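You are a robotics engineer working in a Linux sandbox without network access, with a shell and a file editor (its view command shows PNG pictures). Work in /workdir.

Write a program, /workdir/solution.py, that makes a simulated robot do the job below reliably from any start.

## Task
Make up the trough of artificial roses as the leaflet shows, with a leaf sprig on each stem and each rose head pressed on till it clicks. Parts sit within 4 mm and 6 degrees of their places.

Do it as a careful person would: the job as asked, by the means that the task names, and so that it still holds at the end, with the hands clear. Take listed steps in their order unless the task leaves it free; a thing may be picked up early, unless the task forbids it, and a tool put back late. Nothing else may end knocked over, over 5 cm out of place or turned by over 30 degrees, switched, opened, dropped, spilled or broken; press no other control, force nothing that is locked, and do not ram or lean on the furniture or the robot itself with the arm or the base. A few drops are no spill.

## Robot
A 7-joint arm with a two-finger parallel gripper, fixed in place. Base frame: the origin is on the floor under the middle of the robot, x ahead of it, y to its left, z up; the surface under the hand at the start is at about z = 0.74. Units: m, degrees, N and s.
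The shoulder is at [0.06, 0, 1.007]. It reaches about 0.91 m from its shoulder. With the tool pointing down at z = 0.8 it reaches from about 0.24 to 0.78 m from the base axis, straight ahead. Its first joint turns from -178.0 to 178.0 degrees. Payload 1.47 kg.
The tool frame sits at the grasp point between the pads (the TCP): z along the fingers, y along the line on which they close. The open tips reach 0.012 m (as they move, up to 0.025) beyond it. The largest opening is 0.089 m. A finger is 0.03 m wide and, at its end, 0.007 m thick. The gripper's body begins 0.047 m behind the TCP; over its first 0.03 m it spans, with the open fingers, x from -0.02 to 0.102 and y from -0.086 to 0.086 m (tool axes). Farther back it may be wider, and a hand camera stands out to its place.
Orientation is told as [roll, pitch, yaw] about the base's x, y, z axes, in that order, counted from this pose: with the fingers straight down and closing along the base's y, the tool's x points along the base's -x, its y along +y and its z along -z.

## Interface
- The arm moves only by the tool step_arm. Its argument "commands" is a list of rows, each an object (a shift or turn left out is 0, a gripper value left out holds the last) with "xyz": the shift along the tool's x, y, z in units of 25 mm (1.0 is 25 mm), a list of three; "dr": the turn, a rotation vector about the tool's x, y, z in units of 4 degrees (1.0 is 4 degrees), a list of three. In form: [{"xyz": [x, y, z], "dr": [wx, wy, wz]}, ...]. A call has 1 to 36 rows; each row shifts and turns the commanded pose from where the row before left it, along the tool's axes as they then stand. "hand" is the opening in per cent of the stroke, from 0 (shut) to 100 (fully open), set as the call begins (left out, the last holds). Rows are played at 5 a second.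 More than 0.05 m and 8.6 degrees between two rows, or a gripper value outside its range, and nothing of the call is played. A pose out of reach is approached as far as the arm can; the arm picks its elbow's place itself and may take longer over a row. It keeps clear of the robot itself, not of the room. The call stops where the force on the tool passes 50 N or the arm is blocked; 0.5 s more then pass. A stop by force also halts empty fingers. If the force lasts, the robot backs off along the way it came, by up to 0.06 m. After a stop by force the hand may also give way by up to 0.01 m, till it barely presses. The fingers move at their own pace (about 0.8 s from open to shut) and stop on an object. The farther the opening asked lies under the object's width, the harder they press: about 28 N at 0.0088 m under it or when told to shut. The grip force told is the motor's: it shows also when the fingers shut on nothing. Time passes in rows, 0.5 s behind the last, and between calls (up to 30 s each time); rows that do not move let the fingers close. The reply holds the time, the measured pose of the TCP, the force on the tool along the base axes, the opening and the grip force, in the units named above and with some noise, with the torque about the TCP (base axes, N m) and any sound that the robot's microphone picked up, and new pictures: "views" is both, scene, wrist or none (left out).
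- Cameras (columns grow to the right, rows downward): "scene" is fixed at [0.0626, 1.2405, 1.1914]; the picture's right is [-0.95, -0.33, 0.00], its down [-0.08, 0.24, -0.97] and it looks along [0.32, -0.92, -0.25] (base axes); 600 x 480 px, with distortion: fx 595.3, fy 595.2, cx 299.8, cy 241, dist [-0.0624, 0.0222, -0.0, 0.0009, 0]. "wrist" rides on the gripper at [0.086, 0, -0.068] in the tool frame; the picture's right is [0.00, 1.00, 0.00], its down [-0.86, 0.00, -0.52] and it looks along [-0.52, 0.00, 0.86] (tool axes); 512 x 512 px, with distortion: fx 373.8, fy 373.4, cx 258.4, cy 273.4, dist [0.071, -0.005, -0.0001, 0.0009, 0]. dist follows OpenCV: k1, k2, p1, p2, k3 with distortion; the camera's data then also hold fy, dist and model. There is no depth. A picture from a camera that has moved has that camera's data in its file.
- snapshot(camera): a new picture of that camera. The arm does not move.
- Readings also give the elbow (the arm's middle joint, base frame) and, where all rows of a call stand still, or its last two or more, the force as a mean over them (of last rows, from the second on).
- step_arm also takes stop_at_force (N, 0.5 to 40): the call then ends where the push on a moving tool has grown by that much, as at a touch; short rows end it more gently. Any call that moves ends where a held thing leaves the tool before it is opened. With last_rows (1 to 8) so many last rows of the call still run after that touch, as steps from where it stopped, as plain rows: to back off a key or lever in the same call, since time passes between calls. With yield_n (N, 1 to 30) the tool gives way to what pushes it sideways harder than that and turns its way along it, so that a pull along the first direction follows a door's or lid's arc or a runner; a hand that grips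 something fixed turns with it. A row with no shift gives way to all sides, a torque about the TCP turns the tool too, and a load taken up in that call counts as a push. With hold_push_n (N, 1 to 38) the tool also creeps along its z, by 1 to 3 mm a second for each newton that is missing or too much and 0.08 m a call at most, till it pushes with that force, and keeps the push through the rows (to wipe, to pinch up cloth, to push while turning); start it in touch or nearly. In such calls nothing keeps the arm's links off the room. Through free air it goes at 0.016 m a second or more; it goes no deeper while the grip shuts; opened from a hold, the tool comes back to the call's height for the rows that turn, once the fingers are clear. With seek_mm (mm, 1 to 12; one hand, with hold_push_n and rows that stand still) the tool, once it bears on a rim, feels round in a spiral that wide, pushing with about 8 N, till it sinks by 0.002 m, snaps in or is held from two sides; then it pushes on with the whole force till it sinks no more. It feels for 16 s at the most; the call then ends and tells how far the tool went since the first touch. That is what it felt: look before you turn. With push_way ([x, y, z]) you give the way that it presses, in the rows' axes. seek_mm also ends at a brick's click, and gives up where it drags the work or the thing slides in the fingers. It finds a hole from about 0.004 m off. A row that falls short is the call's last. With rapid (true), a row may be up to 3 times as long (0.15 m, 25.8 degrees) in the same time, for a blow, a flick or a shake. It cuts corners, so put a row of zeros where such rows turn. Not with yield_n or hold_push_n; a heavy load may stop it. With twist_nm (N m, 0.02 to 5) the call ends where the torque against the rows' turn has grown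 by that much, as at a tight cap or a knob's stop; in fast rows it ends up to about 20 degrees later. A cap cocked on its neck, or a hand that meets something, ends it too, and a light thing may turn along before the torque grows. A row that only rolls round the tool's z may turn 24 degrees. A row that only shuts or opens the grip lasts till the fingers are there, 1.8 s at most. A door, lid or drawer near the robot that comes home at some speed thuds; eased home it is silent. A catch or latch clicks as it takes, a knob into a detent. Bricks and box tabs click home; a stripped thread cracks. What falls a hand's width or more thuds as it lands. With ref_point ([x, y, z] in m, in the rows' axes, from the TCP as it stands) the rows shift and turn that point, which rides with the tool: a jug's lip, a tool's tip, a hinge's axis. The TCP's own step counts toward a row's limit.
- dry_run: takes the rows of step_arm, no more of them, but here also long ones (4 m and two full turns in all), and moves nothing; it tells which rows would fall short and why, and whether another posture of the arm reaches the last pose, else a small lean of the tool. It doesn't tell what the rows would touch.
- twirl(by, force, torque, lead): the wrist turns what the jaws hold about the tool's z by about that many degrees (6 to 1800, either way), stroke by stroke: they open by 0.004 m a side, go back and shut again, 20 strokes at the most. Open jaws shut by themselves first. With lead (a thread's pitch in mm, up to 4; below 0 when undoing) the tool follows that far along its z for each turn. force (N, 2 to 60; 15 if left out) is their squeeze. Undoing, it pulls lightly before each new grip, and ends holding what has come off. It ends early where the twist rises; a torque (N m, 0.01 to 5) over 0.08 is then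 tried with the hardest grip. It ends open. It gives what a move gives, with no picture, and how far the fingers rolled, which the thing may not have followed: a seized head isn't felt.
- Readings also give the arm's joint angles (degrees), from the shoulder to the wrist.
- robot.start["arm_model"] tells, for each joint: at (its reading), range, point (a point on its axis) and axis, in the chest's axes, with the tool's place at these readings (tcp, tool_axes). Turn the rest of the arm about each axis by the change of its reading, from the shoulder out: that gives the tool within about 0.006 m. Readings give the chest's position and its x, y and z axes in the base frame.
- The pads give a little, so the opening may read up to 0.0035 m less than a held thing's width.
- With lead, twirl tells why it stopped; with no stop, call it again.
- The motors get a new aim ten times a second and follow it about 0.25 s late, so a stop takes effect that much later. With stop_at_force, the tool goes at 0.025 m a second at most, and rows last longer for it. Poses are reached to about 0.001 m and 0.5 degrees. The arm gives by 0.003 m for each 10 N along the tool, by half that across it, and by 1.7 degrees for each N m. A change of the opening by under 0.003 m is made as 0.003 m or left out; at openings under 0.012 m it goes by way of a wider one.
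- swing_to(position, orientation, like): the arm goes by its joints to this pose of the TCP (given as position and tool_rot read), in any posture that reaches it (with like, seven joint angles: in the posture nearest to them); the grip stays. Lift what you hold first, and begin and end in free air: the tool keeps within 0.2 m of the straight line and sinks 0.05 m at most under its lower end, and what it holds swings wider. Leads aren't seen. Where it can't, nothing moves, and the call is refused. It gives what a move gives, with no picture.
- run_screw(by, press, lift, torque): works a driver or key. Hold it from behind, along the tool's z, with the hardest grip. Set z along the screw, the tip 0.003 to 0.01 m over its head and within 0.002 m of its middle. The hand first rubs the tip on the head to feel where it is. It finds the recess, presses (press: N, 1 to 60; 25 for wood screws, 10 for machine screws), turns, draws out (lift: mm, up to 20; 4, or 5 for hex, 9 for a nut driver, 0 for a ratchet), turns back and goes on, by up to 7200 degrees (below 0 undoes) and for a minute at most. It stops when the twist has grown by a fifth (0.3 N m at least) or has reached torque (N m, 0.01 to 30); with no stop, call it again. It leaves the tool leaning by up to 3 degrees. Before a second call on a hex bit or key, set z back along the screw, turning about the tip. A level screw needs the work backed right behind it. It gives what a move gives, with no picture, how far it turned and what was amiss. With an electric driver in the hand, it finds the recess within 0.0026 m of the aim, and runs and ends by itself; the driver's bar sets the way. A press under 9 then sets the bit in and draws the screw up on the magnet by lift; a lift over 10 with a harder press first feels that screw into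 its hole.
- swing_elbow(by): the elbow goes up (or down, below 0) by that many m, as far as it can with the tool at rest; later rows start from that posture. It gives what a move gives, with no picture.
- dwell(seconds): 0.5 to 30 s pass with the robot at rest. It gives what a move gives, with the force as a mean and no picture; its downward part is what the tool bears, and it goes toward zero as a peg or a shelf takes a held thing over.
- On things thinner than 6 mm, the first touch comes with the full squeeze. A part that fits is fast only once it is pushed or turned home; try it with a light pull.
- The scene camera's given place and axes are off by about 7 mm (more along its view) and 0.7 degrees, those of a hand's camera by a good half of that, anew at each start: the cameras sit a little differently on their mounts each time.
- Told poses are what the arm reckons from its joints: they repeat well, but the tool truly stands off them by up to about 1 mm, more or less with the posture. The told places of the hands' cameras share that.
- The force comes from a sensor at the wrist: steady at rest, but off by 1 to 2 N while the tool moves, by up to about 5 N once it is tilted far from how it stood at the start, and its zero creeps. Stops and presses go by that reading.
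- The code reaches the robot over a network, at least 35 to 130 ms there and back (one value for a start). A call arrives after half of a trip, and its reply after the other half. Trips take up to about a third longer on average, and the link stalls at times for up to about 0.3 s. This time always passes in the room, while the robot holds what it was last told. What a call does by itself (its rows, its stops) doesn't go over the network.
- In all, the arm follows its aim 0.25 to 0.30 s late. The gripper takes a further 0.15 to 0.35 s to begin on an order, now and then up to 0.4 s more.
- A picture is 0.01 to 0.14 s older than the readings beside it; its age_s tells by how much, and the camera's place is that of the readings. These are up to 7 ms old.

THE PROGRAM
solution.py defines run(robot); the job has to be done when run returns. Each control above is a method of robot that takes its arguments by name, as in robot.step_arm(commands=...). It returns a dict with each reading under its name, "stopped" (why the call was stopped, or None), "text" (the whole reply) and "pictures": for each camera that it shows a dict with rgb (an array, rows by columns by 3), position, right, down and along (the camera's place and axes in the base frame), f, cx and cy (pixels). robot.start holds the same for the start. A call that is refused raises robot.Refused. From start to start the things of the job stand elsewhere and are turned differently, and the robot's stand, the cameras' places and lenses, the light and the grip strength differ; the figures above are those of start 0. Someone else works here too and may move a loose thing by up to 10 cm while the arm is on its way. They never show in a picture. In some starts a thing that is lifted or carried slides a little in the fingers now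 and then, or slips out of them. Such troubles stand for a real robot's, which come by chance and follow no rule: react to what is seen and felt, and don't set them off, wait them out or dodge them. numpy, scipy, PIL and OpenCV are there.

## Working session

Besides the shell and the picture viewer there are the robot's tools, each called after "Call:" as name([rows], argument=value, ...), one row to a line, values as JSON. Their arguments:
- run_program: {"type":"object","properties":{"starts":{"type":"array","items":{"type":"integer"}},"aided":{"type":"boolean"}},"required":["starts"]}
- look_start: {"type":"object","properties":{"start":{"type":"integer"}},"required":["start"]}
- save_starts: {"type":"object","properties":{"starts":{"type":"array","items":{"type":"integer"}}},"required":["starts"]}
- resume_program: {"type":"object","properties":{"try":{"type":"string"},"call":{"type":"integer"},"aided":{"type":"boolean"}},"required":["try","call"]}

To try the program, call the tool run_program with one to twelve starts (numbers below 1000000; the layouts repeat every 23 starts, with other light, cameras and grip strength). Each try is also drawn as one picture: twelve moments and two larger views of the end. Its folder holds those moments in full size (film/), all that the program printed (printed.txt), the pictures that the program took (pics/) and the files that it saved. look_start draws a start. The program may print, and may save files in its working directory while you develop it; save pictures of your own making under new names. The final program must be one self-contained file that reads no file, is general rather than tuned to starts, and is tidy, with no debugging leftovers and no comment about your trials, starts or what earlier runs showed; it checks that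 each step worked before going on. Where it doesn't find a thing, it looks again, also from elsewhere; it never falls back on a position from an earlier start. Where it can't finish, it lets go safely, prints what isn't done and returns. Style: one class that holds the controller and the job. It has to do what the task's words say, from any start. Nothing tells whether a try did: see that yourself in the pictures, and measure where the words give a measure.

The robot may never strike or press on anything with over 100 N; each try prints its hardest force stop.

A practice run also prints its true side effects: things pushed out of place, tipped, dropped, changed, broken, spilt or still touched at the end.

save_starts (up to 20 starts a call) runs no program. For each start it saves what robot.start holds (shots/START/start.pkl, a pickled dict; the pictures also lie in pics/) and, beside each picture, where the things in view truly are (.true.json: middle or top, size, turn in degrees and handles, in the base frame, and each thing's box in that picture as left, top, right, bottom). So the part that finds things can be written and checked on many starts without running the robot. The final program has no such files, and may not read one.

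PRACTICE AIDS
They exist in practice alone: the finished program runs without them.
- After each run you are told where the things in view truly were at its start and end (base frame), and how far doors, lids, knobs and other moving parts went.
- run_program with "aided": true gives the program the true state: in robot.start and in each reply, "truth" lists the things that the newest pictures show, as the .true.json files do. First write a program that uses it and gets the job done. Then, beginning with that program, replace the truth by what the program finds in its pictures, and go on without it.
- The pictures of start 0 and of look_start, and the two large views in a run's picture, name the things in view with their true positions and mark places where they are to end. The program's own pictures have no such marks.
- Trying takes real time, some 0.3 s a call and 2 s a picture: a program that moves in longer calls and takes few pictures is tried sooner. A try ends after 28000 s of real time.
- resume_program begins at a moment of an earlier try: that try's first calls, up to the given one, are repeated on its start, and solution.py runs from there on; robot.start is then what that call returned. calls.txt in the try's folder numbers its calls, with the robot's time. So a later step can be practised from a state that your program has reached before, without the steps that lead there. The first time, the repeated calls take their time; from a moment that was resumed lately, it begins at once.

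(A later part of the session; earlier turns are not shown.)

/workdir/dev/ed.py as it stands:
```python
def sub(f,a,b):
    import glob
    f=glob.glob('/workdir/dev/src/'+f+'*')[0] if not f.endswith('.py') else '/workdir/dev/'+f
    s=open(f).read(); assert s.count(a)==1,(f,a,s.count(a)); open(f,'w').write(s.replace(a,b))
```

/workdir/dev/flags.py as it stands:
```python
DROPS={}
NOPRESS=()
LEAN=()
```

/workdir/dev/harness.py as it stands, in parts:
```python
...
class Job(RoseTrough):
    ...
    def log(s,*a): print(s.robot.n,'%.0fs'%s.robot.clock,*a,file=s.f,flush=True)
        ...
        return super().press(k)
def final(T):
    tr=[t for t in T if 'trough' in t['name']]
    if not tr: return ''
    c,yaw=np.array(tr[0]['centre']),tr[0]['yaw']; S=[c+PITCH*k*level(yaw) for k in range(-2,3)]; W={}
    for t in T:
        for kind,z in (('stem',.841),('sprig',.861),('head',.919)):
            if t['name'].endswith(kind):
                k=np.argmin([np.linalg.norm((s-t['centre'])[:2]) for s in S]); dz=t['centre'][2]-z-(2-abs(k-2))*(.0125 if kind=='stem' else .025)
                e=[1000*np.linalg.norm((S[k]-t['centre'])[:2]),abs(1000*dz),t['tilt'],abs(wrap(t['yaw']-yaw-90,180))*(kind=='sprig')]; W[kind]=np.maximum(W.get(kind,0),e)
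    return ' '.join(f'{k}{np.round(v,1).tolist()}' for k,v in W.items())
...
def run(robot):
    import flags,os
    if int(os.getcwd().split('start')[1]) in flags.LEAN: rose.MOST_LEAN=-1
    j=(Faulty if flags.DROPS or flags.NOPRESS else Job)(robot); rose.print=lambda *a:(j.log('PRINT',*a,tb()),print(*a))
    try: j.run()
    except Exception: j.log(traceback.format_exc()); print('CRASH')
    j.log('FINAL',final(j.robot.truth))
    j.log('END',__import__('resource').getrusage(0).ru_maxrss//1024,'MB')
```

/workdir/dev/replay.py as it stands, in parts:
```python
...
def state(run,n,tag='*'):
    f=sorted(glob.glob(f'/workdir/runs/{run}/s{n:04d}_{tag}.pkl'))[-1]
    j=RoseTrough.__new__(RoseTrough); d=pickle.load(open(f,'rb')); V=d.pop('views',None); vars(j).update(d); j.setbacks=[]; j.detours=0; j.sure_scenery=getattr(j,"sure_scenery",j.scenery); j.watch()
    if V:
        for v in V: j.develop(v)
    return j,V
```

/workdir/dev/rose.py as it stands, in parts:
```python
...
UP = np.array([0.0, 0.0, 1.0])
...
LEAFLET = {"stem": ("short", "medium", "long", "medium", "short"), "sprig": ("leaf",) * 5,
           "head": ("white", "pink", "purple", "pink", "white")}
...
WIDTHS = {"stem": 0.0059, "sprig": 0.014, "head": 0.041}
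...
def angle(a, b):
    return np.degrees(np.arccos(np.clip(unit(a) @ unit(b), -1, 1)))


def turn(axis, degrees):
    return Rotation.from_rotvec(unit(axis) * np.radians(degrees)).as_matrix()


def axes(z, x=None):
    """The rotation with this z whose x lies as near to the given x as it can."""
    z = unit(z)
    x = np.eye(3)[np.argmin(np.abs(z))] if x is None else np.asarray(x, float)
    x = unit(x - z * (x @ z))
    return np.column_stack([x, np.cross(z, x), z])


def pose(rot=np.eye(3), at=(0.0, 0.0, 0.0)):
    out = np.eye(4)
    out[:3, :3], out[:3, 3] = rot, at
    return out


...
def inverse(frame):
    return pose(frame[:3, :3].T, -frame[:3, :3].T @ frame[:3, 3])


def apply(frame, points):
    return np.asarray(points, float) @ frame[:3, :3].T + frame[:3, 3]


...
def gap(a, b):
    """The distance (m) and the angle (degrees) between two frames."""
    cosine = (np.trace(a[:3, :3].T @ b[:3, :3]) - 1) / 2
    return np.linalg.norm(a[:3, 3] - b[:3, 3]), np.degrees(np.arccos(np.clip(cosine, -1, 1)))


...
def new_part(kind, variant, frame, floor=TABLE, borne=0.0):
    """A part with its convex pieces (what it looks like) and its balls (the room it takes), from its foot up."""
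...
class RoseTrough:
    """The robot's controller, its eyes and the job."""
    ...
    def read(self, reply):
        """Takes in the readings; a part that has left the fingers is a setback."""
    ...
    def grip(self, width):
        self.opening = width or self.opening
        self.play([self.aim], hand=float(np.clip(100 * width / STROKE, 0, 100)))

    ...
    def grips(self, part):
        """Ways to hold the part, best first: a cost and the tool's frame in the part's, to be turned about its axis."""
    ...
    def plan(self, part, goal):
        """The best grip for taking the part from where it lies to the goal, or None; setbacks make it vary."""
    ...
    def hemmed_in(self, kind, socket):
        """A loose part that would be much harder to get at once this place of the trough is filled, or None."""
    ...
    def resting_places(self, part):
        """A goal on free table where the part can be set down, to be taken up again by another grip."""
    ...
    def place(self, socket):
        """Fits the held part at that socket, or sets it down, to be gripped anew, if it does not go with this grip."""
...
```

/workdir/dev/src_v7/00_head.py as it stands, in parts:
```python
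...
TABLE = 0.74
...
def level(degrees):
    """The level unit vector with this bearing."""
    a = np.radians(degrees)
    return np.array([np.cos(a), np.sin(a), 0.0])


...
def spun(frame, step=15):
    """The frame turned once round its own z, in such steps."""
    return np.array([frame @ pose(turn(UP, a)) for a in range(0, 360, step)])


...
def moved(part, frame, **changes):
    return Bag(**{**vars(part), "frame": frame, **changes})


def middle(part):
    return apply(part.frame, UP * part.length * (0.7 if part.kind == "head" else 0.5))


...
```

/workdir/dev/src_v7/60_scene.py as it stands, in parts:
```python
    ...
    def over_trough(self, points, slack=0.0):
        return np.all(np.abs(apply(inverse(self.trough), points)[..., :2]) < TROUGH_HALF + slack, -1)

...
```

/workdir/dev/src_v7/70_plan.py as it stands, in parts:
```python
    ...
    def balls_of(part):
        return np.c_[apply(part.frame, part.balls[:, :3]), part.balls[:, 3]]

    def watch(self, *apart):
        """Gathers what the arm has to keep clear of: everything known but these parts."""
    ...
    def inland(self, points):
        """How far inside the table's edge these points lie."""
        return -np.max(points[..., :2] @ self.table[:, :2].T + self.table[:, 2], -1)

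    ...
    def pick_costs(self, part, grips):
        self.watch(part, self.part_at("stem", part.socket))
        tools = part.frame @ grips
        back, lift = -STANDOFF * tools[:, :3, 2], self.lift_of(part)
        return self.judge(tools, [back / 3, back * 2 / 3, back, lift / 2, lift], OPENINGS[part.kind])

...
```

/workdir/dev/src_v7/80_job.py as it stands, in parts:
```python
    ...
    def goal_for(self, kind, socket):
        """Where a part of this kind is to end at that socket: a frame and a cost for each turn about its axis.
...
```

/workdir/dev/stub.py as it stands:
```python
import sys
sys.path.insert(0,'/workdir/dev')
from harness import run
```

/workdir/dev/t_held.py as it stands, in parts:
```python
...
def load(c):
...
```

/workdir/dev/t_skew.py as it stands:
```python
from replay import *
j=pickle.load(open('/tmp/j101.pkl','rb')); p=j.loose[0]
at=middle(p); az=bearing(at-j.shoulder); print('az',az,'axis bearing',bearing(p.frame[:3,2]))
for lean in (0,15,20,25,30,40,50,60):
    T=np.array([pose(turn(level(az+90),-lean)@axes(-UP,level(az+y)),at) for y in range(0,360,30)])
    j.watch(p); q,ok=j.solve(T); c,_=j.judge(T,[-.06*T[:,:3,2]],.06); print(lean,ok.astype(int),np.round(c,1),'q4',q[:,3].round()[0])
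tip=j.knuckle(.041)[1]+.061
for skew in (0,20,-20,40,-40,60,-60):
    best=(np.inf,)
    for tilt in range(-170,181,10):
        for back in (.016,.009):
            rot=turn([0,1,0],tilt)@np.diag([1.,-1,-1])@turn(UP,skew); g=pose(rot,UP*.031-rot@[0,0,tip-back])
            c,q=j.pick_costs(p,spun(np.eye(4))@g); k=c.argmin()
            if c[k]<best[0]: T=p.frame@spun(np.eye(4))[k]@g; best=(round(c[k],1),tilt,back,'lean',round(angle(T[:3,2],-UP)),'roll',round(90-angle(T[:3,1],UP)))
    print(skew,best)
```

```bash
cd /workdir/dev; for drop in head head,sprig head,sprig,stem; do echo "== without $drop"; sed "s/^at=middle/j.placed=[o for o in j.placed if o.kind not in '$drop'];at=middle/" t_skew.py > /tmp/t_s.py; PYTHONPATH=. python3 /tmp/t_s.py | tail -10 | cut -c1-120; done; grep -n -E 'swing_to' ../runs/031_start101/calls.txt | awk -F: '$1>560 && $1<760{printf "%s ",$1}'
```

```text
== without head
== without head,sprig
== without head,sprig,stem
595 596 597 651 652 666 667 668 669 729 750 751 Traceback (most recent call last):
  File "/tmp/t_s.py", line 1, in <module>
    from replay import *
  File "/workdir/dev/replay.py", line 1, in <module>
    import json,glob,os,pickle,numpy as np,cv2,time,sys
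ModuleNotFoundError: No module named 'cv2'
Traceback (most recent call last):
  File "/tmp/t_s.py", line 1, in <module>
    from replay import *
  File "/workdir/dev/replay.py", line 1, in <module>
    import json,glob,os,pickle,numpy as np,cv2,time,sys
ModuleNotFoundError: No module named 'cv2'
Traceback (most recent call last):
  File "/tmp/t_s.py", line 1, in <module>
    from replay import *
  File "/workdir/dev/replay.py", line 1, in <module>
    import json,glob,os,pickle,numpy as np,cv2,time,sys
ModuleNotFoundError: No module named 'cv2'
```

```bash
cd /workdir/dev; for drop in head head,sprig,stem; do echo "== without $drop"; sed "s/^at=middle/j.placed=[o for o in j.placed if o.kind not in '$drop'];at=middle/" t_skew.py > t_s.py; python3 t_s.py | tail -10 | cut -c1-120; done; rm t_s.py
```

```text
== without head
40 [1 1 1 1 1 1 0 1 1 1 1 1] [inf inf inf inf inf inf inf inf inf inf inf inf] q4 43.0
50 [1 1 1 1 1 1 0 1 1 1 1 1] [inf inf inf inf inf inf inf inf inf inf inf inf] q4 53.0
60 [1 1 1 1 1 1 0 1 1 1 1 1] [inf inf inf inf inf inf inf inf inf inf inf inf] q4 54.0
0 (inf,)
20 (inf,)
-20 (inf,)
40 (inf,)
-40 (np.float64(3.5), -110, 0.009, 'lean', 53, 'roll', 4)
60 (inf,)
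-60 (inf,)
== without head,sprig,stem
40 [1 1 1 1 1 1 0 1 1 1 1 1] [inf inf inf inf inf inf inf inf inf inf inf inf] q4 43.0
50 [1 1 1 1 1 1 0 1 1 1 1 1] [inf inf inf inf inf inf inf inf inf inf inf inf] q4 53.0
60 [1 1 1 1 1 1 0 1 1 1 1 1] [inf inf inf inf inf inf inf inf inf inf inf inf] q4 54.0
0 (inf,)
20 (inf,)
-20 (inf,)
40 (inf,)
-40 (np.float64(0.9), -100, 0.009, 'lean', 45, 'roll', 0)
60 (inf,)
-60 (np.float64(3.8), -90, 0.009, 'lean', 38, 'roll', 7)
```

```bash
cd /workdir/dev; cp rose.py rose_old.py; python3 - <<'E'
from ed import sub
sub('70','''        """Ways to hold the part, best first: a cost and the tool's frame in the part's, to be turned about its axis."""
''','''        """Ways to hold the part, best first: a cost and the tool's frame in the part's, to be turned about its axis.

        A head may also be held askew, which will do for shifting it to a better place.
        """
''')
sub('70','''        spots = ((0, 0.016, 0.0), (0, 0.009, 0.5), (0.008, 0.007, 1.0), (0, 0.0045, 2.0), (0.011, 0.004, 3.0),
                 (0, 0.003, 4.0), (0.011, 0.003, 4.5))
        found = []
        for rank, height in enumerate(heights):
            for tilt in (0, 10, 20, 30, 40, 50, 60, 75, 90, 105, 120, 130, 140, 150, 165, 180):
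                for side in {1, -1 if tilt % 180 else 1}:
                    rot = turn([0, 1, 0], side * tilt) @ np.diag([1.0, -1, -1])
                    for across, back, cost in spots:
                        for x in {across, -across}:
                            frame = pose(rot, UP * height - rot @ [x, 0, tip - back])
                            corners = apply(frame, [(-0.015, 0, tip), (0.015, 0, tip)])[:, 2]
                            if part.kind == "stem":
                                fits = tilt <= 90 and (rank == 0 or tilt >= 50)
                            elif part.kind == "sprig" and rank == 0:
                                fits = tilt <= 90 and corners.min() > 0.0098
                            elif part.kind == "sprig":
                                fits = tilt >= 90 and corners.max() < 0.009
                            else:
                                fits = back > 0.005
                            if fits:
                                found.append((tilt / 15 + cost + rank + 0.3 * (side < 0), frame))
        return sorted(found, key=lambda entry: entry[0])
''','''        tilts = [(tilt, side) for tilt in (0, 10, 20, 30, 40, 50, 60, 75, 90, 105, 120, 130, 140, 150, 165, 180)
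                 for side in {1, -1 if tilt % 180 else 1}]
        spots = [(x, back, cost) for across, back, cost in PAD_SPOTS for x in {across, -across}]
        found = []
        for (rank, height), (tilt, side), (x, back, cost) in product(enumerate(heights), tilts, spots):
            rot = turn([0, 1, 0], side * tilt) @ np.diag([1.0, -1, -1])
            frame = pose(rot, UP * height - rot @ [x, 0, tip - back])
            corners = apply(frame, [(-0.015, 0, tip), (0.015, 0, tip)])[:, 2]
            if part.kind == "stem":
                fits = tilt <= 90 and (rank == 0 or tilt >= 50)
            elif part.kind == "sprig" and rank == 0:
                fits = tilt <= 90 and corners.min() > 0.0098
            elif part.kind == "sprig":
                fits = tilt >= 90 and corners.max() < 0.009
            else:
                fits = back > 0.005
            if fits:
                cost = tilt / 15 + cost + rank + 0.3 * (side < 0)
                found.append((cost, frame))
                if part.kind == "head" and rank == 1 and x == 0 and 50 <= tilt <= 130:
                    found += [(cost + 4 + abs(skew) / 15, frame @ pose(turn(UP, skew))) for skew in SKEWS]
        return sorted(found, key=lambda entry: entry[0])
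''')
sub('70','''    def place_costs(self, part, grip, goal):
        tools = goal.frames @ grip
''','''    @staticmethod
    def askew(grip):
        return abs(grip[2, 1]) > 0.15

    def place_costs(self, part, grip, goal):
        tools = goal.frames @ grip
''')
sub('70','''        return cost + goal.costs + 18 * apt_to_pivot, q
''','''        barred = np.inf if goal.socket is not None and self.askew(grip) else 0.0
        return cost + goal.costs + 18 * apt_to_pivot + barred, q
''')
sub('00','''from collections import Counter
''','''from collections import Counter
from itertools import product
''')
sub('00','''DEPTHS = {''','''# Where on the pads a part may be held: across them, back from their tips, and at what cost.
PAD_SPOTS = ((0, 0.016, 0.0), (0, 0.009, 0.5), (0.008, 0.007, 1.0), (0, 0.0045, 2.0), (0.011, 0.004, 3.0),
             (0, 0.003, 4.0), (0.011, 0.003, 4.5))
SKEWS = (15, -15, 30, -30, 45, -45, 60, -60)
DEPTHS = {''')
sub('80','''        if abs(self.width - WIDTHS[part.kind]) > 0.002 + 0.06 * WIDTHS[part.kind]:
''','''        askew = self.askew(plan.grip)
        if abs(self.width - WIDTHS[part.kind]) > (0.011 if askew else 0.002 + 0.06 * WIDTHS[part.kind]):
''')
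sub('80','''        height = inverse(own)[2, 3]
        squared = axes(own[:3, 2] * [1, 0, 1], own[:3, 0] if part.kind == "sprig" else np.cross(own[:3, 2], [0, 1, 0]))
''','''        height, axis = inverse(own)[2, 3], own[:3, 2] * [1, askew, 1]
        squared = axes(axis, own[:3, 0] if part.kind == "sprig" else np.cross(axis, [0, 1, 0]))
''')
sub('80','gap(part.frame, seat)[0] < 0.3]','gap(part.frame, seat)[0] < 0.38]')
sub('80','urgent = None if self.setbacks or self.detours > 1 else','urgent = None if len(self.setbacks) > 1 or self.detours > 1 else')
E
./build.sh
cat > t_skew2.py <<'E'
from replay import *
import rose_old
j=pickle.load(open('/tmp/j101.pkl','rb')); p=j.loose[0]; j.setbacks=['x']
for k in ('stem','sprig','head'):
    o=new_part(k,LEAFLET[k][0],np.eye(4)); a=[g for g in j.grips(o) if not j.askew(g[1])]; b=rose_old.RoseTrough.grips(j,o)
    print(k,len(j.grips(o)),len(a),len(b),all(np.allclose(x[1],y[1]) and x[0]==y[0] for x,y in zip(a,b)))
allp=j.placed
for keep in ((),(0,),(4,),(0,4),(1,)):
    j.placed=[o for o in allp if o.kind!='head' or o.socket in keep]; t=time.time(); pl=j.plan(p,j.resting_places(p))
    print(keep,pl and (round(pl.cost,1),round(pl.grip[2,1],2)),'%.0fs'%(time.time()-t))
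j.placed=[o for o in allp if o.kind!='head']; t=time.time(); print([getattr(j.hemmed_in('head',k),'name',None) for k in (0,4,1)],'%.0fs'%(time.time()-t))
E
python3 t_skew2.py; cat t_seq.py | head -40; cat all.sh
```

```text
stem 410 410 410 True
sprig 70 70 70 True
head 464 240 240 True
() (np.float64(30.4), np.float64(0.48)) 19s
(0,) (np.float64(30.1), np.float64(0.48)) 18s
(4,) None 19s
(0, 4) None 18s
(1,) (np.float64(29.7), np.float64(0.48)) 19s
[None, 'pink head', None] 27s
"""planning-only run of the whole sequence; args: half (0/1), number of parts moved at random, seed"""
from t_cases import *
L={}
for d in sorted(glob.glob('/workdir/runs/0[12]*_start*')):
    F=sorted(glob.glob(d+'/s*_choose.pkl'))
    if F and int(d.split('/')[-1][:3])>=16: L[int(d.split('start')[1])%23]=(d.split('/')[-1],int(F[0].split('/')[-1][1:5]))
half,nm,seed=map(int,sys.argv[1:4]); rng=np.random.default_rng(seed); only=list(map(int,sys.argv[4:]))
def rest(p,rot,xy):
    P=np.vstack([q for _,q in p.pieces])-UP*p.length/2
    return pose(rot,np.r_[xy,TABLE-np.min(P@rot[2])])@pose(at=-UP*p.length/2)
for lay in only or sorted(L)[half::2]:
    run,n=L[lay]; j,_=state(run,n,'choose'); out=[]; t=time.time(); worst=0
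    if len(j.loose)!=15: print(lay,'only',len(j.loose)); continue
    for p in rng.permutation([p for p in j.loose if p.kind!='stem'])[:nm]:
        f=p.frame; j.watch(p)
        for _ in range(200):
            p.frame=rest(p,turn(UP,rng.uniform(0,360)),middle(moved(p,f))[:2]+level(rng.uniform(0,360))[:2]*rng.uniform(.03,.1)); B=j.balls_of(p)
            if (j.obstacles.query(B[:,:3])[0]-B[:,3]).min()>.02 and not j.over_trough(B[:,:3]).any() and j.inland(B[:,:3]).min()>.02 and np.linalg.norm(middle(p)[:2]-j.shoulder[:2])<.82: break
        else: p.frame=f
    for kind in LEAFLET:
      for k in (0,4,1,3,2):
        j.detours=0
        for _ in range(5):
            try: pl=j.choose(kind,k)
            except RuntimeError as e: out.append(f'NONE {kind}{k} {[middle(p).round(2).tolist() for p in j.loose if (p.kind,p.variant)==(kind,LEAFLET[kind][k])]}'); break
            p=pl.part; j.watch(p,pl.goal.stem); f=pl.goal.frames[j.place_costs(p,pl.grip,pl.goal)[0].argmin()]
            if pl.goal.socket is not None:
                j.loose=[q for q in j.loose if q is not p]; j.placed.append(moved(p,j.goal_for(kind,k).frames[0],socket=k))
                if pl.cost>8: out.append('%s%d c%.0f th%.0f'%(kind,k,pl.cost,angle(pl.grip[:3,2],-UP)))
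                break
            a=angle(f[:3,2],UP); j.detours+=1; out.append('%s%d:%s->table c%.0f th%.0f a%.0f'%(kind,k,p.name,pl.cost,angle(pl.grip[:3,2],-UP),a))
            b=0 if a<5 or p.kind=='sprig' else 64; p.frame=rest(p,turn(np.cross(f[:3,2],UP) if a>1 else [1,0,0],a-b)@f[:3,:3],apply(f,UP*p.length/2)[:2])
        if not j.part_at(kind,k): j.placed.append(moved(new_part(kind,LEAFLET[kind][k],np.eye(4)),j.goal_for(kind,k).frames[0],socket=k))
    print(lay,'%.0fs'%(time.time()-t),'|'.join(out),flush=True)
#!/bin/bash
export OMP_NUM_THREADS=1 OPENBLAS_NUM_THREADS=1
cd /workdir/dev; ./build.sh; (python3 $1 $(seq 0 11) > /tmp/o1 2>&1 & python3 $1 $(seq 12 22) > /tmp/o2 2>&1; wait); cat /tmp/o1 /tmp/o2 | grep -v '^[0-9]\.'
```

```bash
cd /workdir/dev; sed -e "s/for p in j.loose if p.kind!='stem'\])/for p in j.loose if p.kind=='head'])/" -e "s/p.frame=rest(p,turn(UP,rng.uniform(0,360)),/p.frame=rest(p,turn(UP,rng.uniform(0,360))@turn([1,0,0],64),/" -e 's/<.82: break/<.86: break/' t_seq.py > t_seq2.py
export OMP_NUM_THREADS=1 OPENBLAS_NUM_THREADS=1; (timeout 560 python3 t_seq.py 0 0 0 > /tmp/s0 2>&1 & timeout 560 python3 t_seq.py 1 0 0 > /tmp/s1 2>&1; wait); sort -n /tmp/s0 /tmp/s1 | cut -c1-170
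```

```text
0 25s 
1 325s head3:pink head->table c25 th130 a180|head3:pink head->table c26 th130 a180|head3:pink head->table c26 th120 a180|head3:pink head->table c26 th120 a180|head3:pink 
2 219s head3:pink head->table c23 th120 a110
3 16s 
4 38s NONE head2 []
5 19s 
6 157s head0:pink head->table c20 th90 a64
7 101s 
8 13s 
9 18s 
10 92s 
11 27s 
13 47s 
```

```bash
cd /workdir/dev; for f in t_seq t_seq2; do sed -i '2i import os,sys\nif os.environ.get("OLD"): import rose_old; sys.modules["rose"]=rose_old' $f.py; done
export OMP_NUM_THREADS=1 OPENBLAS_NUM_THREADS=1; (OLD=1 timeout 570 python3 t_seq.py 0 0 0 1 2 6 7 10 13 > /tmp/s0 2>&1 & timeout 570 python3 t_seq.py 1 0 0 12 14 15 16 17 18 19 20 21 22 > /tmp/s1 2>&1; wait); echo OLD; cut -c1-170 /tmp/s0; echo NEW; cut -c1-170 /tmp/s1; uptime
```

```text
OLD
1 192s head3:pink head->table c25 th130 a180|head3:pink head->table c26 th130 a180|head3:pink head->table c26 th120 a180|head3:pink head->table c26 th120 a180|head3:pink 
2 139s head3:pink head->table c23 th120 a110
6 80s head3:pink head->table c19 th105 a64
7 63s 
10 62s 
NEW
12 24s 
14 18s 
15 19s 
16 66s 
17 15s 
18 28s 
19 15s 
20 18s 
21 16s 
22 35s 
 21:12:33 up 16:46,  0 users,  load average: 1.00, 1.31, 1.45
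```

```bash
cd /workdir/dev; cat > t_mc.py <<'E'
"""heads moved and toppled: share that has a square grip / only an askew one / none"""
from t_cases import *
L={}
for d in sorted(glob.glob('/workdir/runs/0[12]*_start*')):
    F=sorted(glob.glob(d+'/s*_choose.pkl'))
    if F and int(d.split('/')[-1][:3])>=16: L[int(d.split('start')[1])%23]=(d.split('/')[-1],int(F[0].split('/')[-1][1:5]))
half=int(sys.argv[1]); rng=np.random.default_rng(half); C=Counter()
def rest(p,rot,xy):
    P=np.vstack([q for _,q in p.pieces])-UP*p.length/2
    return pose(rot,np.r_[xy,TABLE-np.min(P@rot[2])])@pose(at=-UP*p.length/2)
for lay in sorted(L)[half::2]:
    j,_=state(*L[lay],'choose'); j.loose=[p for p in j.loose if p.kind=='head']; j.scenery=j.sure_scenery
    for kind in ('stem','sprig'):
        for k in range(5): j.placed.append(moved(new_part(kind,LEAFLET[kind][k],np.eye(4)),j.goal_for(kind,k).frames[0],socket=k))
    for p in [p for p in j.loose if p.frame[2,3]<.748]*3:
        f=p.frame; j.watch(p)
        for _ in range(200):
            p.frame=rest(p,turn(UP,rng.uniform(0,360))@turn([1,0,0],64),middle(moved(p,f))[:2]+level(rng.uniform(0,360))[:2]*rng.uniform(.04,.1)); B=j.balls_of(p)
            if (j.obstacles.query(B[:,:3])[0]-B[:,3]).min()>.015 and not j.over_trough(B[:,:3]).any() and j.inland(B[:,:3]).min()>.02 and np.linalg.norm(middle(p)[:2]-j.shoulder[:2])<.86: break
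        else: p.frame=f; continue
        G=j.grips(p); r='none'
        for c,g in [x for x in G if not j.askew(x[1])]+[x for x in G if j.askew(x[1])]:
            if np.isfinite(j.pick_costs(p,spun(np.eye(4))@g)[0].min()): r='askew' if j.askew(g) else 'square'; break
        C[r]+=1
        if r!='square': print(lay,r,middle(p).round(2),'r%.2f'%np.linalg.norm(middle(p)[:2]-j.shoulder[:2]),end=' | ',flush=True)
        p.frame=f
print('\n',C)
E
export OMP_NUM_THREADS=1 OPENBLAS_NUM_THREADS=1; (timeout 570 python3 t_mc.py 0 > /tmp/s0 2>&1 & timeout 570 python3 t_mc.py 1 > /tmp/s1 2>&1; wait); cat /tmp/s0 /tmp/s1 | cut -c1-900
```

```text
10 none [0.37 0.76 0.76] r0.82 | 10 none [0.4  0.68 0.76] r0.76 | 10 askew [0.34 0.78 0.76] r0.83 | 12 askew [0.28 0.65 0.76] r0.69 | 12 askew [0.27 0.64 0.76] r0.67 | 14 none [0.28 0.82 0.76] r0.85 | 14 none [0.25 0.81 0.76] r0.83 | 18 askew [0.33 0.77 0.76] r0.81 | 20 none [0.77 0.34 0.76] r0.79 | 22 none [0.41 0.76 0.76] r0.84 | 22 askew [0.36 0.78 0.76] r0.84 | 
 Counter({'square': 104, 'none': 6, 'askew': 5})
7 askew [0.35 0.75 0.76] r0.80 | 
 Counter({'square': 107, 'askew': 1})
```

```bash
cd /workdir/dev; python3 - <<'E'
s=open('harness.py').read()
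s=s.replace('''def final(T):''','''class Skewed(Job):
    """dev only: lays heads down and takes them askew"""
    def __init__(s,r):
        super().__init__(r); import os; s.rng=np.random.default_rng(int(os.getcwd().split('start')[1])); s.stage=Counter(); s.only=None
    def grips(s,p):
        G=super().grips(p); return G if s.only is None else [g for g in G if s.only[0]<abs(g[1][2,1])<s.only[1]]
    def choose(s,kind,socket):
        if kind!='head' or socket not in (0,4,1) or s.stage[socket]>1: return super().choose(kind,socket)
        parts=[p for p in s.loose if (p.kind,p.variant)==(kind,LEAFLET[kind][socket])]
        p=min(parts,key=lambda p:round(p.frame[2,2],1)+.01*np.linalg.norm(middle(p)-s.shoulder)); goal=s.resting_places(p)
        s.lie=not s.stage[socket]; s.only=None if s.lie else {0:(.4,.6),4:(.6,.75),1:(.75,1)}[socket]; s.stage[socket]+=1
        plan=s.plan(p,goal); s.only=None
        if not plan: return super().choose(kind,socket)
        s.log('PLAN',p.name,'FORCED skew %.2f cost %.1f theta %.0f'%(plan.grip[2,1],plan.cost,angle(plan.grip[:3,2],-UP)),middle(p).round(3)); return plan
    def resting_places(s,p):
        g=super().resting_places(p)
        if p.kind=='head' and s.held and getattr(s,'lie',0): g.costs=g.costs+20*(g.frames[:,2,2]>.9); s.lie=False
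        return g
def final(T):''')
s=s.replace("j=(Faulty if","j=(Skewed if int(os.getcwd().split('start')[1]) in flags.SKEW else Faulty if")
open('harness.py','w').write(s)
E
echo "SKEW=(84,85)" >> flags.py; python3 -c "import harness"; cp stub.py ../solution.py
```

```text
(no output)
```

Call:
run_program(starts=[101,84,85], aided=true)

```text
start 101: the program ran to its end; ended at 955 s after 842 calls; force stops 0; side effects: none; picture: runs/032_start101/film.png
truly, at the start (base frame, m): white flower trough middle [0.467, 0.464, 0.777], turned -24.0 degrees; short stem middle [0.231, 0.53, 0.814], turned -39.0 degrees; leaf sprig middle [0.405, 0.179, 0.75], turned 87.0 degrees; medium stem middle [0.27, 0.577, 0.826], turned -39.0 degrees; leaf sprig middle [0.542, 0.128, 0.75], turned 83.0 degrees; long stem middle [0.346, 0.669, 0.839], turned -39.0 degrees; leaf sprig middle [0.653, 0.199, 0.75], turned -58.0 degrees; medium stem middle [0.308, 0.623, 0.826], turned -39.0 degrees; leaf sprig middle [0.298, 0.354, 0.75], turned -26.0 degrees; short stem middle [0.191, 0.483, 0.813], turned -39.0 degrees; leaf sprig middle [0.392, 0.301, 0.75], turned -121.0 degrees; white rose head middle [0.236, 0.433, 0.762], turned 31.0 degrees; pink rose head middle [0.042, 0.485, 0.762], turned -82.0 degrees; purple rose head middle [0.216, 0.663, 0.776], turned -157.0 degrees; pink rose head middle [0.308, 0.785, 0.762], turned -144.0 degrees; white rose head middle [0.115, 0.427, 0.762], turned 48.0 degrees
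truly, at the end (base frame, m): white flower trough middle [0.467, 0.464, 0.777], turned -24.0 degrees; short stem middle [0.595, 0.407, 0.841], turned -78.0 degrees; leaf sprig middle [0.595, 0.407, 0.861], turned 65.0 degrees; medium stem middle [0.403, 0.492, 0.854], turned -47.0 degrees; leaf sprig middle [0.403, 0.492, 0.886], turned 65.0 degrees; long stem middle [0.467, 0.464, 0.866], turned -64.0 degrees; leaf sprig middle [0.532, 0.436, 0.886], turned 66.0 degrees; medium stem middle [0.531, 0.436, 0.854], turned -65.0 degrees; leaf sprig middle [0.467, 0.464, 0.911], turned 66.0 degrees; short stem middle [0.339, 0.521, 0.841], turned -45.0 degrees; leaf sprig middle [0.338, 0.521, 0.861], turned -114.0 degrees; white rose head middle [0.595, 0.407, 0.919], turned -159.0 degrees; pink rose head middle [0.403, 0.492, 0.944], turned -120.0 degrees; purple rose head middle [0.467, 0.464, 0.969], turned 179.0 degrees; pink rose head middle [0.531, 0.436, 0.944], turned -168.0 degrees; white rose head middle [0.339, 0.521, 0.919], turned 24.0 degrees
setback: the white head is no longer where it was
the trough is made up

start 84: the program ran to its end; ended at 1245 s after 990 calls; force stops 0; side effects: none; picture: runs/032_start84/film.png
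truly, at the start (base frame, m): white flower trough middle [0.355, 0.412, 0.777], turned -40.0 degrees; short stem middle [0.142, 0.536, 0.814], turned -44.0 degrees; leaf sprig middle [0.625, 0.31, 0.75], turned 46.0 degrees; medium stem middle [0.184, 0.579, 0.826], turned -44.0 degrees; leaf sprig middle [0.414, 0.069, 0.75], turned 127.0 degrees; long stem middle [0.268, 0.666, 0.839], turned -44.0 degrees; leaf sprig middle [0.535, 0.247, 0.764], turned 45.0 degrees; medium stem middle [0.226, 0.623, 0.826], turned -44.0 degrees; leaf sprig middle [0.491, 0.441, 0.75], turned 128.0 degrees; short stem middle [0.098, 0.492, 0.813], turned -44.0 degrees; leaf sprig middle [0.292, 0.258, 0.75], turned 178.0 degrees; white rose head middle [0.152, 0.662, 0.776], turned -48.0 degrees; pink rose head middle [0.001, 0.508, 0.762], turned 146.0 degrees; purple rose head middle [0.204, 0.415, 0.762], turned 57.0 degrees; pink rose head middle [0.31, 0.595, 0.762], turned 149.0 degrees; white rose head middle [0.143, 0.375, 0.762], turned 34.0 degrees
truly, at the end (base frame, m): white flower trough middle [0.356, 0.412, 0.777], turned -40.0 degrees; short stem middle [0.248, 0.501, 0.841], turned -54.0 degrees; leaf sprig middle [0.355, 0.412, 0.911], turned 48.0 degrees; medium stem middle [0.302, 0.457, 0.854], turned -53.0 degrees; leaf sprig middle [0.464, 0.322, 0.861], turned -129.0 degrees; long stem middle [0.356, 0.412, 0.866], turned -69.0 degrees; leaf sprig middle [0.41, 0.368, 0.886], turned 53.0 degrees; medium stem middle [0.41, 0.368, 0.854], turned -68.0 degrees; leaf sprig middle [0.301, 0.457, 0.886], turned 50.0 degrees; short stem middle [0.464, 0.323, 0.841], turned -98.0 degrees; leaf sprig middle [0.247, 0.501, 0.861], turned -130.0 degrees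; white rose head middle [0.464, 0.323, 0.919], turned 3.0 degrees; pink rose head middle [0.302, 0.457, 0.944], turned 62.0 degrees; purple rose head middle [0.356, 0.412, 0.969], turned -12.0 degrees; pink rose head middle [0.41, 0.368, 0.944], turned 124.0 degrees; white rose head middle [0.248, 0.501, 0.919], turned 9.0 degrees
setback: there is no clear way
the trough is made up

start 85: the program ran to its end; ended at 1321 s after 1047 calls; force stops 0; side effects: none; picture: runs/032_start85/film.png
truly, at the start (base frame, m): white flower trough middle [0.392, 0.388, 0.777], turned 135.0 degrees; short stem middle [0.252, 0.6, 0.814], turned -44.0 degrees; leaf sprig middle [0.497, 0.108, 0.75], turned 109.0 degrees; medium stem middle [0.294, 0.643, 0.826], turned -44.0 degrees; leaf sprig middle [0.504, 0.436, 0.75], turned -91.0 degrees; long stem middle [0.378, 0.73, 0.839], turned -44.0 degrees; leaf sprig middle [0.537, 0.529, 0.75], turned -57.0 degrees; medium stem middle [0.336, 0.686, 0.826], turned -44.0 degrees; leaf sprig middle [0.408, 0.53, 0.75], turned 23.0 degrees; short stem middle [0.208, 0.556, 0.813], turned -44.0 degrees; leaf sprig middle [0.553, 0.191, 0.764], turned 103.0 degrees; white rose head middle [0.241, 0.745, 0.762], turned 60.0 degrees; pink rose head middle [0.271, 0.33, 0.762], turned -4.0 degrees; purple rose head middle [0.1, 0.592, 0.776], turned 115.0 degrees; pink rose head middle [0.337, 0.784, 0.762], turned -60.0 degrees; white rose head middle [0.154, 0.669, 0.762], turned 157.0 degrees
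truly, at the end (base frame, m): white flower trough middle [0.393, 0.389, 0.777], turned 135.0 degrees; short stem middle [0.491, 0.289, 0.841], turned -90.0 degrees; leaf sprig middle [0.343, 0.438, 0.886], turned -134.0 degrees; medium stem middle [0.343, 0.438, 0.854], turned -59.0 degrees; leaf sprig middle [0.491, 0.289, 0.861], turned -136.0 degrees; long stem middle [0.392, 0.388, 0.866], turned -74.0 degrees; leaf sprig middle [0.441, 0.339, 0.886], turned -135.0 degrees; medium stem middle [0.442, 0.339, 0.854], turned -75.0 degrees; leaf sprig middle [0.294, 0.488, 0.861], turned 45.0 degrees; short stem middle [0.294, 0.488, 0.841], turned -59.0 degrees; leaf sprig middle [0.392, 0.388, 0.911], turned 45.0 degrees; white rose head middle [0.491, 0.289, 0.919], turned -13.0 degrees; pink rose head middle [0.344, 0.438, 0.944], turned -4.0 degrees; purple rose head middle [0.393, 0.388, 0.969], turned 74.0 degrees; pink rose head middle [0.442, 0.339, 0.944], turned -91.0 degrees; white rose head middle [0.294, 0.488, 0.919], turned 126.0 degrees
the trough is made up
```

```bash
cd /workdir/dev; for s in 84 85; do echo == $s; awk '/FORCED/{f=1} f' ../runs/032_start$s/log.txt | grep -E 'FORCED|PRINT|FINAL|step_arm .*(thud|left)|SETDOWN' -A0 | grep -v '^--' | cut -c1-140; grep -A6 'FORCED skew -\?0\.[1-9]' ../runs/032_start$s/log.txt | grep ' held' | cut -c1-110; done; grep -E 'PRINT|PLAN.*head' ../runs/032_start101/log.txt | cut -c1-120
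```

```text
== 84
460 557s PLAN white head FORCED skew 0.00 cost 3.8 theta 0 [0.143 0.375 0.771]
477 587s SETDOWN white head
611 755s PLAN white head FORCED skew 0.00 cost 4.7 theta 0 [0.152 0.662 0.785]
627 787s SETDOWN white head
627 787s PRINT setback: there is no clear way 
673 869s PLAN pink head FORCED skew 0.00 cost 4.5 theta 0 [0.001 0.508 0.77 ]
690 897s SETDOWN pink head
990 1245s PRINT the trough is made up 
990 1245s FINAL stem[1.2, 0.5, 0.0, 0.0] sprig[2.0, 0.0, 0.0, 3.0] head[1.2, 0.0, 0.0, 0.0]
== 85
479 617s PLAN white head FORCED skew 0.00 cost 4.3 theta 0 [0.154 0.67  0.771]
496 650s SETDOWN white head
638 826s PLAN white head FORCED skew 0.00 cost 7.8 theta 10 [0.242 0.746 0.771]
654 857s SETDOWN white head
768 994s PLAN pink head FORCED skew 0.00 cost 3.9 theta 0 [0.271 0.331 0.772]
785 1026s SETDOWN pink head
1047 1321s PRINT the trough is made up 
1047 1321s FINAL stem[1.4, 0.5, 0.0, 0.0] sprig[1.6, 0.0, 0.0, 1.0] head[1.4, 0.0, 0.0, 0.0]
465 549s PLAN white head socket 0 [0.115 0.427 0.773] cost 0.0 theta 0 1s 
519 604s PLAN white head socket 4 [0.237 0.433 0.771] cost 0.0 theta 0 0s 
527 612s PRINT setback: the white head is no longer where it was 
611 682s PLAN white head socket 4 [0.207 0.353 0.76 ] cost 5.3 theta 60 4s 
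666 770s PLAN pink head socket 1 [0.043 0.485 0.772] cost 0.1 theta 0 2s 
720 831s PLAN pink head socket 3 [0.309 0.785 0.772] cost 2.3 theta 30 2s 
775 887s PLAN purple head socket 2 [0.217 0.663 0.786] cost 0.0 theta 0 0s 
842 954s PRINT the trough is made up 
```

```bash
cd /workdir/dev; python3 - <<'E'
s=open('harness.py').read()
s=s.replace("""goal=s.resting_places(p)
        s.lie=not s.stage[socket];""","""s.lie=not s.stage[socket]; goal=s.resting_places(p)
       """)
s=s.replace("""        if p.kind=='head' and s.held and getattr(s,'lie',0): g.costs=g.costs+20*(g.frames[:,2,2]>.9); s.lie=False
""","""        if p.kind=='head' and getattr(s,'lie',0): g.costs=g.costs+50*(np.abs(g.frames[:,2,2]-.44)>.1); s.lie=not s.held
""")
s=s.replace("if not plan: return super().choose(kind,socket)","if not plan: s.log('FORCED none',p.frame[2,2]); return super().choose(kind,socket)")
open('harness.py','w').write(s)
E
python3 -c "import harness"; grep -n -A8 'def choose' harness.py | tail -12 | cut -c1-200; sed -i 's/^SKEW=.*/SKEW=(86,38)/' flags.py
```

```text
44-        if tuple(spread)[:3]==(.002,.002,.001): s.log(' atgrasp b%.2f'%b,mm(part.frame[:3,3]-f[:3,3]),s.err(part)); s.shot('grasp',part,views)
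45-        return b
--
105:    def choose(s,kind,socket):
106-        if kind!='head' or socket not in (0,4,1) or s.stage[socket]>1: return super().choose(kind,socket)
107-        parts=[p for p in s.loose if (p.kind,p.variant)==(kind,LEAFLET[kind][socket])]
108-        p=min(parts,key=lambda p:round(p.frame[2,2],1)+.01*np.linalg.norm(middle(p)-s.shoulder)); s.lie=not s.stage[socket]; goal=s.resting_places(p)
109-        s.only=None if s.lie else {0:(.4,.6),4:(.6,.75),1:(.75,1)}[socket]; s.stage[socket]+=1
110-        plan=s.plan(p,goal); s.only=None
111-        if not plan: s.log('FORCED none',p.frame[2,2]); return super().choose(kind,socket)
112-        s.log('PLAN',p.name,'FORCED skew %.2f cost %.1f theta %.0f'%(plan.grip[2,1],plan.cost,angle(plan.grip[:3,2],-UP)),middle(p).round(3)); return plan
113-    def resting_places(s,p):
```

Call:
run_program(starts=[86,38], aided=true)

```text
start 86: the program ran to its end; ended at 1595 s after 1160 calls; force stops 0; side effects: none; picture: runs/033_start86/film.png
truly, at the start (base frame, m): white flower trough middle [0.548, 0.089, 0.777], turned -88.0 degrees; short stem middle [0.429, 0.305, 0.814], turned -89.0 degrees; leaf sprig middle [0.365, 0.216, 0.75], turned 128.0 degrees; medium stem middle [0.489, 0.306, 0.826], turned -89.0 degrees; leaf sprig middle [0.375, -0.044, 0.75], turned 16.0 degrees; long stem middle [0.609, 0.308, 0.839], turned -89.0 degrees; leaf sprig middle [0.409, -0.203, 0.75], turned -103.0 degrees; medium stem middle [0.549, 0.308, 0.826], turned -89.0 degrees; leaf sprig middle [0.656, 0.057, 0.75], turned -150.0 degrees; short stem middle [0.367, 0.305, 0.813], turned -89.0 degrees; leaf sprig middle [0.673, -0.1, 0.75], turned -95.0 degrees; white rose head middle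 [0.647, 0.384, 0.776], turned 141.0 degrees; pink rose head middle [0.343, 0.402, 0.762], turned 4.0 degrees; purple rose head middle [0.445, 0.094, 0.762], turned 58.0 degrees; pink rose head middle [0.448, 0.239, 0.762], turned -59.0 degrees; white rose head middle [0.544, 0.43, 0.762], turned -64.0 degrees
truly, at the end (base frame, m): white flower trough middle [0.548, 0.089, 0.777], turned -88.0 degrees; short stem middle [0.552, -0.051, 0.841], turned -132.0 degrees; leaf sprig middle [0.545, 0.158, 0.886], turned -179.0 degrees; medium stem middle [0.55, 0.019, 0.854], turned -117.0 degrees; leaf sprig middle [0.551, -0.051, 0.861], turned 2.0 degrees; long stem middle [0.548, 0.089, 0.866], turned -102.0 degrees; leaf sprig middle [0.544, 0.228, 0.861], turned 2.0 degrees; medium stem middle [0.546, 0.159, 0.854], turned -102.0 degrees; leaf sprig middle [0.55, 0.018, 0.886], turned -179.0 degrees; short stem middle [0.544, 0.229, 0.841], turned -102.0 degrees; leaf sprig middle [0.548, 0.089, 0.911], turned -179.0 degrees; white rose head middle [0.552, -0.052, 0.919], turned 172.0 degrees; pink rose head middle [0.546, 0.158, 0.944], turned -41.0 degrees; purple rose head middle [0.548, 0.089, 0.969], turned 104.0 degrees; pink rose head middle [0.55, 0.018, 0.944], turned -12.0 degrees; white rose head middle [0.544, 0.229, 0.919], turned -160.0 degrees
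setback: there is no clear way
the trough is made up

start 38: the program ran to its end; ended at 1786 s after 1270 calls; force stops 0; side effects: none; picture: runs/033_start38/film.png
truly, at the start (base frame, m): white flower trough middle [0.355, 0.412, 0.777], turned -40.0 degrees; short stem middle [0.142, 0.536, 0.814], turned -44.0 degrees; leaf sprig middle [0.625, 0.31, 0.75], turned 46.0 degrees; medium stem middle [0.184, 0.579, 0.826], turned -44.0 degrees; leaf sprig middle [0.414, 0.069, 0.75], turned 127.0 degrees; long stem middle [0.268, 0.666, 0.839], turned -44.0 degrees; leaf sprig middle [0.535, 0.247, 0.764], turned 45.0 degrees; medium stem middle [0.226, 0.623, 0.826], turned -44.0 degrees; leaf sprig middle [0.491, 0.441, 0.75], turned 128.0 degrees; short stem middle [0.098, 0.492, 0.813], turned -44.0 degrees; leaf sprig middle [0.292, 0.258, 0.75], turned 178.0 degrees; white rose head middle [0.152, 0.662, 0.776], turned -48.0 degrees; pink rose head middle [0.001, 0.508, 0.762], turned 146.0 degrees; purple rose head middle [0.204, 0.415, 0.762], turned 57.0 degrees; pink rose head middle [0.31, 0.595, 0.762], turned 149.0 degrees; white rose head middle [0.143, 0.375, 0.762], turned 34.0 degrees
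truly, at the end (base frame, m): white flower trough middle [0.356, 0.412, 0.777], turned -40.0 degrees; short stem middle [0.463, 0.323, 0.841], turned -84.0 degrees; leaf sprig middle [0.355, 0.412, 0.911], turned 50.0 degrees; medium stem middle [0.41, 0.367, 0.854], turned -69.0 degrees; leaf sprig middle [0.247, 0.501, 0.861], turned -129.0 degrees; long stem middle [0.355, 0.412, 0.866], turned -59.0 degrees; leaf sprig middle [0.301, 0.457, 0.886], turned 48.0 degrees; medium stem middle [0.302, 0.457, 0.854], turned -54.0 degrees; leaf sprig middle [0.409, 0.368, 0.886], turned 50.0 degrees; short stem middle [0.248, 0.501, 0.841], turned -54.0 degrees; leaf sprig middle [0.463, 0.323, 0.861], turned -130.0 degrees; white rose head middle [0.464, 0.323, 0.919], turned -88.0 degrees; pink rose head middle [0.302, 0.457, 0.944], turned -79.0 degrees; purple rose head middle [0.354, 0.412, 0.969], turned -12.0 degrees; pink rose head middle [0.41, 0.367, 0.944], turned 124.0 degrees; white rose head middle [0.248, 0.501, 0.919], turned -174.0 degrees
setback: there is no clear way
setback: there is no clear way
the trough is made up
```

```bash
cd /workdir/dev; for s in 86 38; do echo == $s; awk '/FORCED/{f=1} f' ../runs/033_start$s/log.txt | grep -E 'FORCED|PRINT|FINAL|thud|left the' | cut -c1-120; grep -A6 'FORCED skew -\?0\.[1-9]' ../runs/033_start$s/log.txt | grep ' held' | cut -c1-100; done; grep -B7 -A5 'no clear' ../runs/033_start86/log.txt | cut -c1-130
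```

```text
== 86
501 631s PLAN white head FORCED skew 0.00 cost 11.3 theta 10 [0.543 0.429 0.77 ]
606 775s PLAN white head FORCED skew -0.54 cost 20.2 theta 50 [ 0.48  -0.218  0.76 ]
738 967s PLAN white head FORCED skew 0.00 cost 11.9 theta 30 [0.646 0.384 0.784]
754 1016s PRINT setback: there is no clear way 
801 1097s PLAN pink head FORCED skew 0.00 cost 11.4 theta 10 [0.448 0.238 0.77 ]
907 1240s PLAN pink head FORCED skew -0.84 cost 25.0 theta 75 [ 0.419 -0.045  0.76 ]
1160 1595s PRINT the trough is made up 
1160 1595s FINAL stem[0.9, 0.5, 0.0, 0.0] sprig[1.9, 0.0, 0.0, 1.0] head[1.4, 0.0, 0.0, 0.0]
621 826s  held b0.40 w40.8 g23 shift [0.0 0.0 0.0] 0.0deg err[0.7 5.0 0.7] tilt63.2/64
623 828s  held b0.42 w40.8 g23 shift [0.0 0.0 -0.0] 0.0deg err[1.3 5.2 0.6] tilt63.2/64
626 836s  held b0.41 w40.8 g23 shift [0.0 0.0 0.2] 0.0deg err[1.5 5.7 0.9] tilt0.2/1
== 38
469 599s PLAN white head FORCED skew 0.00 cost 11.2 theta 10 [0.143 0.375 0.771]
568 735s PLAN white head FORCED skew 0.54 cost 23.7 theta 50 [0.419 0.531 0.762]
586 784s PRINT setback: there is no clear way 
705 963s PLAN white head FORCED skew 0.00 cost 11.3 theta 0 [0.343 0.246 0.771]
729 1026s PRINT setback: there is no clear way 
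780 1117s PLAN white head FORCED skew -0.61 cost 22.2 theta 60 [0.344 0.253 0.761]
931 1310s PLAN pink head FORCED skew 0.00 cost 11.7 theta 0 [0.001 0.509 0.774]
1005 1421s PLAN pink head FORCED skew 0.84 cost 24.2 theta 75 [0.238 0.304 0.761]
1270 1786s PRINT the trough is made up 
1270 1786s FINAL stem[1.2, 0.5, 0.0, 0.0] sprig[2.0, 0.0, 0.0, 2.0] head[2.0, 0.0, 0.0, 0.0]
584 781s  held b0.42 w40.9 g28 shift [0.0 0.0 0.0] 0.0deg err[-0.4 -5.0 -1.2] tilt63.2/64
586 784s  held b0.49 w40.9 g28 shift [0.0 0.0 0.1] 0.0deg err[-0.3 -5.1 -1.1] tilt63.2/64
796 1157s  held b0.66 w40.0 g28 shift [0.0 0.0 0.0] 0.0deg err[-1.6 6.4 -1.2] tilt62.0/63
798 1159s  held b0.68 w40.0 g28 shift [0.0 0.0 -0.1] 0.0deg err[-1.4 7.1 -1.1] tilt62.0/63
801 1164s  held b0.69 w40.0 g28 shift [0.0 0.0 0.1] 0.0deg err[2.1 7.4 -2.0] tilt0.1/1
1020 1451s  held b0.78 w38.7 g28 shift [0.0 0.0 0.0] 0.0deg err[-0.8 -6.3 -1.9] tilt63.1/58
738 967s CHECK True white head 0 b0.81 off [1.3 -0.7 1.3] err[0.7 -0.5 0.5] tilt0.4/1 
738 967s PLAN white head FORCED skew 0.00 cost 11.9 theta 30 [0.646 0.384 0.784]
747 1006s  examine 4 white head b0.82 err[-0.5 0.2 1.0] tilt0.6/0
750 1012s  atgrasp b0.69 [1.2 -0.1 0.5] err[0.7 0.1 1.5] tilt0.5/0
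752 1014s  held b0.86 w42.5 g23 shift [0.0 0.0 0.0] 0.0deg err[-0.8 -0.2 -1.6] tilt0.6/0
754 1016s  held b0.97 w42.5 g22 shift [0.0 0.0 -0.1] 0.0deg err[-0.8 -0.7 -1.3] tilt0.6/0
754 1016s SETDOWN white head
754 1016s PRINT setback: there is no clear way 
775 1072s  stem 4 b0.56 err[-0.4 -0.6 -0.2] tilt0.1/0
775 1072s  held b0.92 w42.2 g22 shift [0.0 0.0 -0.2] 0.0deg err[1.3 -0.8 -1.9] tilt0.1/0
777 1073s  held b0.96 w42.2 g23 shift [0.0 0.0 0.1] 0.0deg err[0.9 -0.7 -1.8] tilt0.0/0
780 1080s     step_arm stopped in row 16: the force on the tool changed by as much as was ask [-0.3, -0.3, 0.3]
780 1080s  slide short 4.0 F [-0.3 -0.3  0.3]
```

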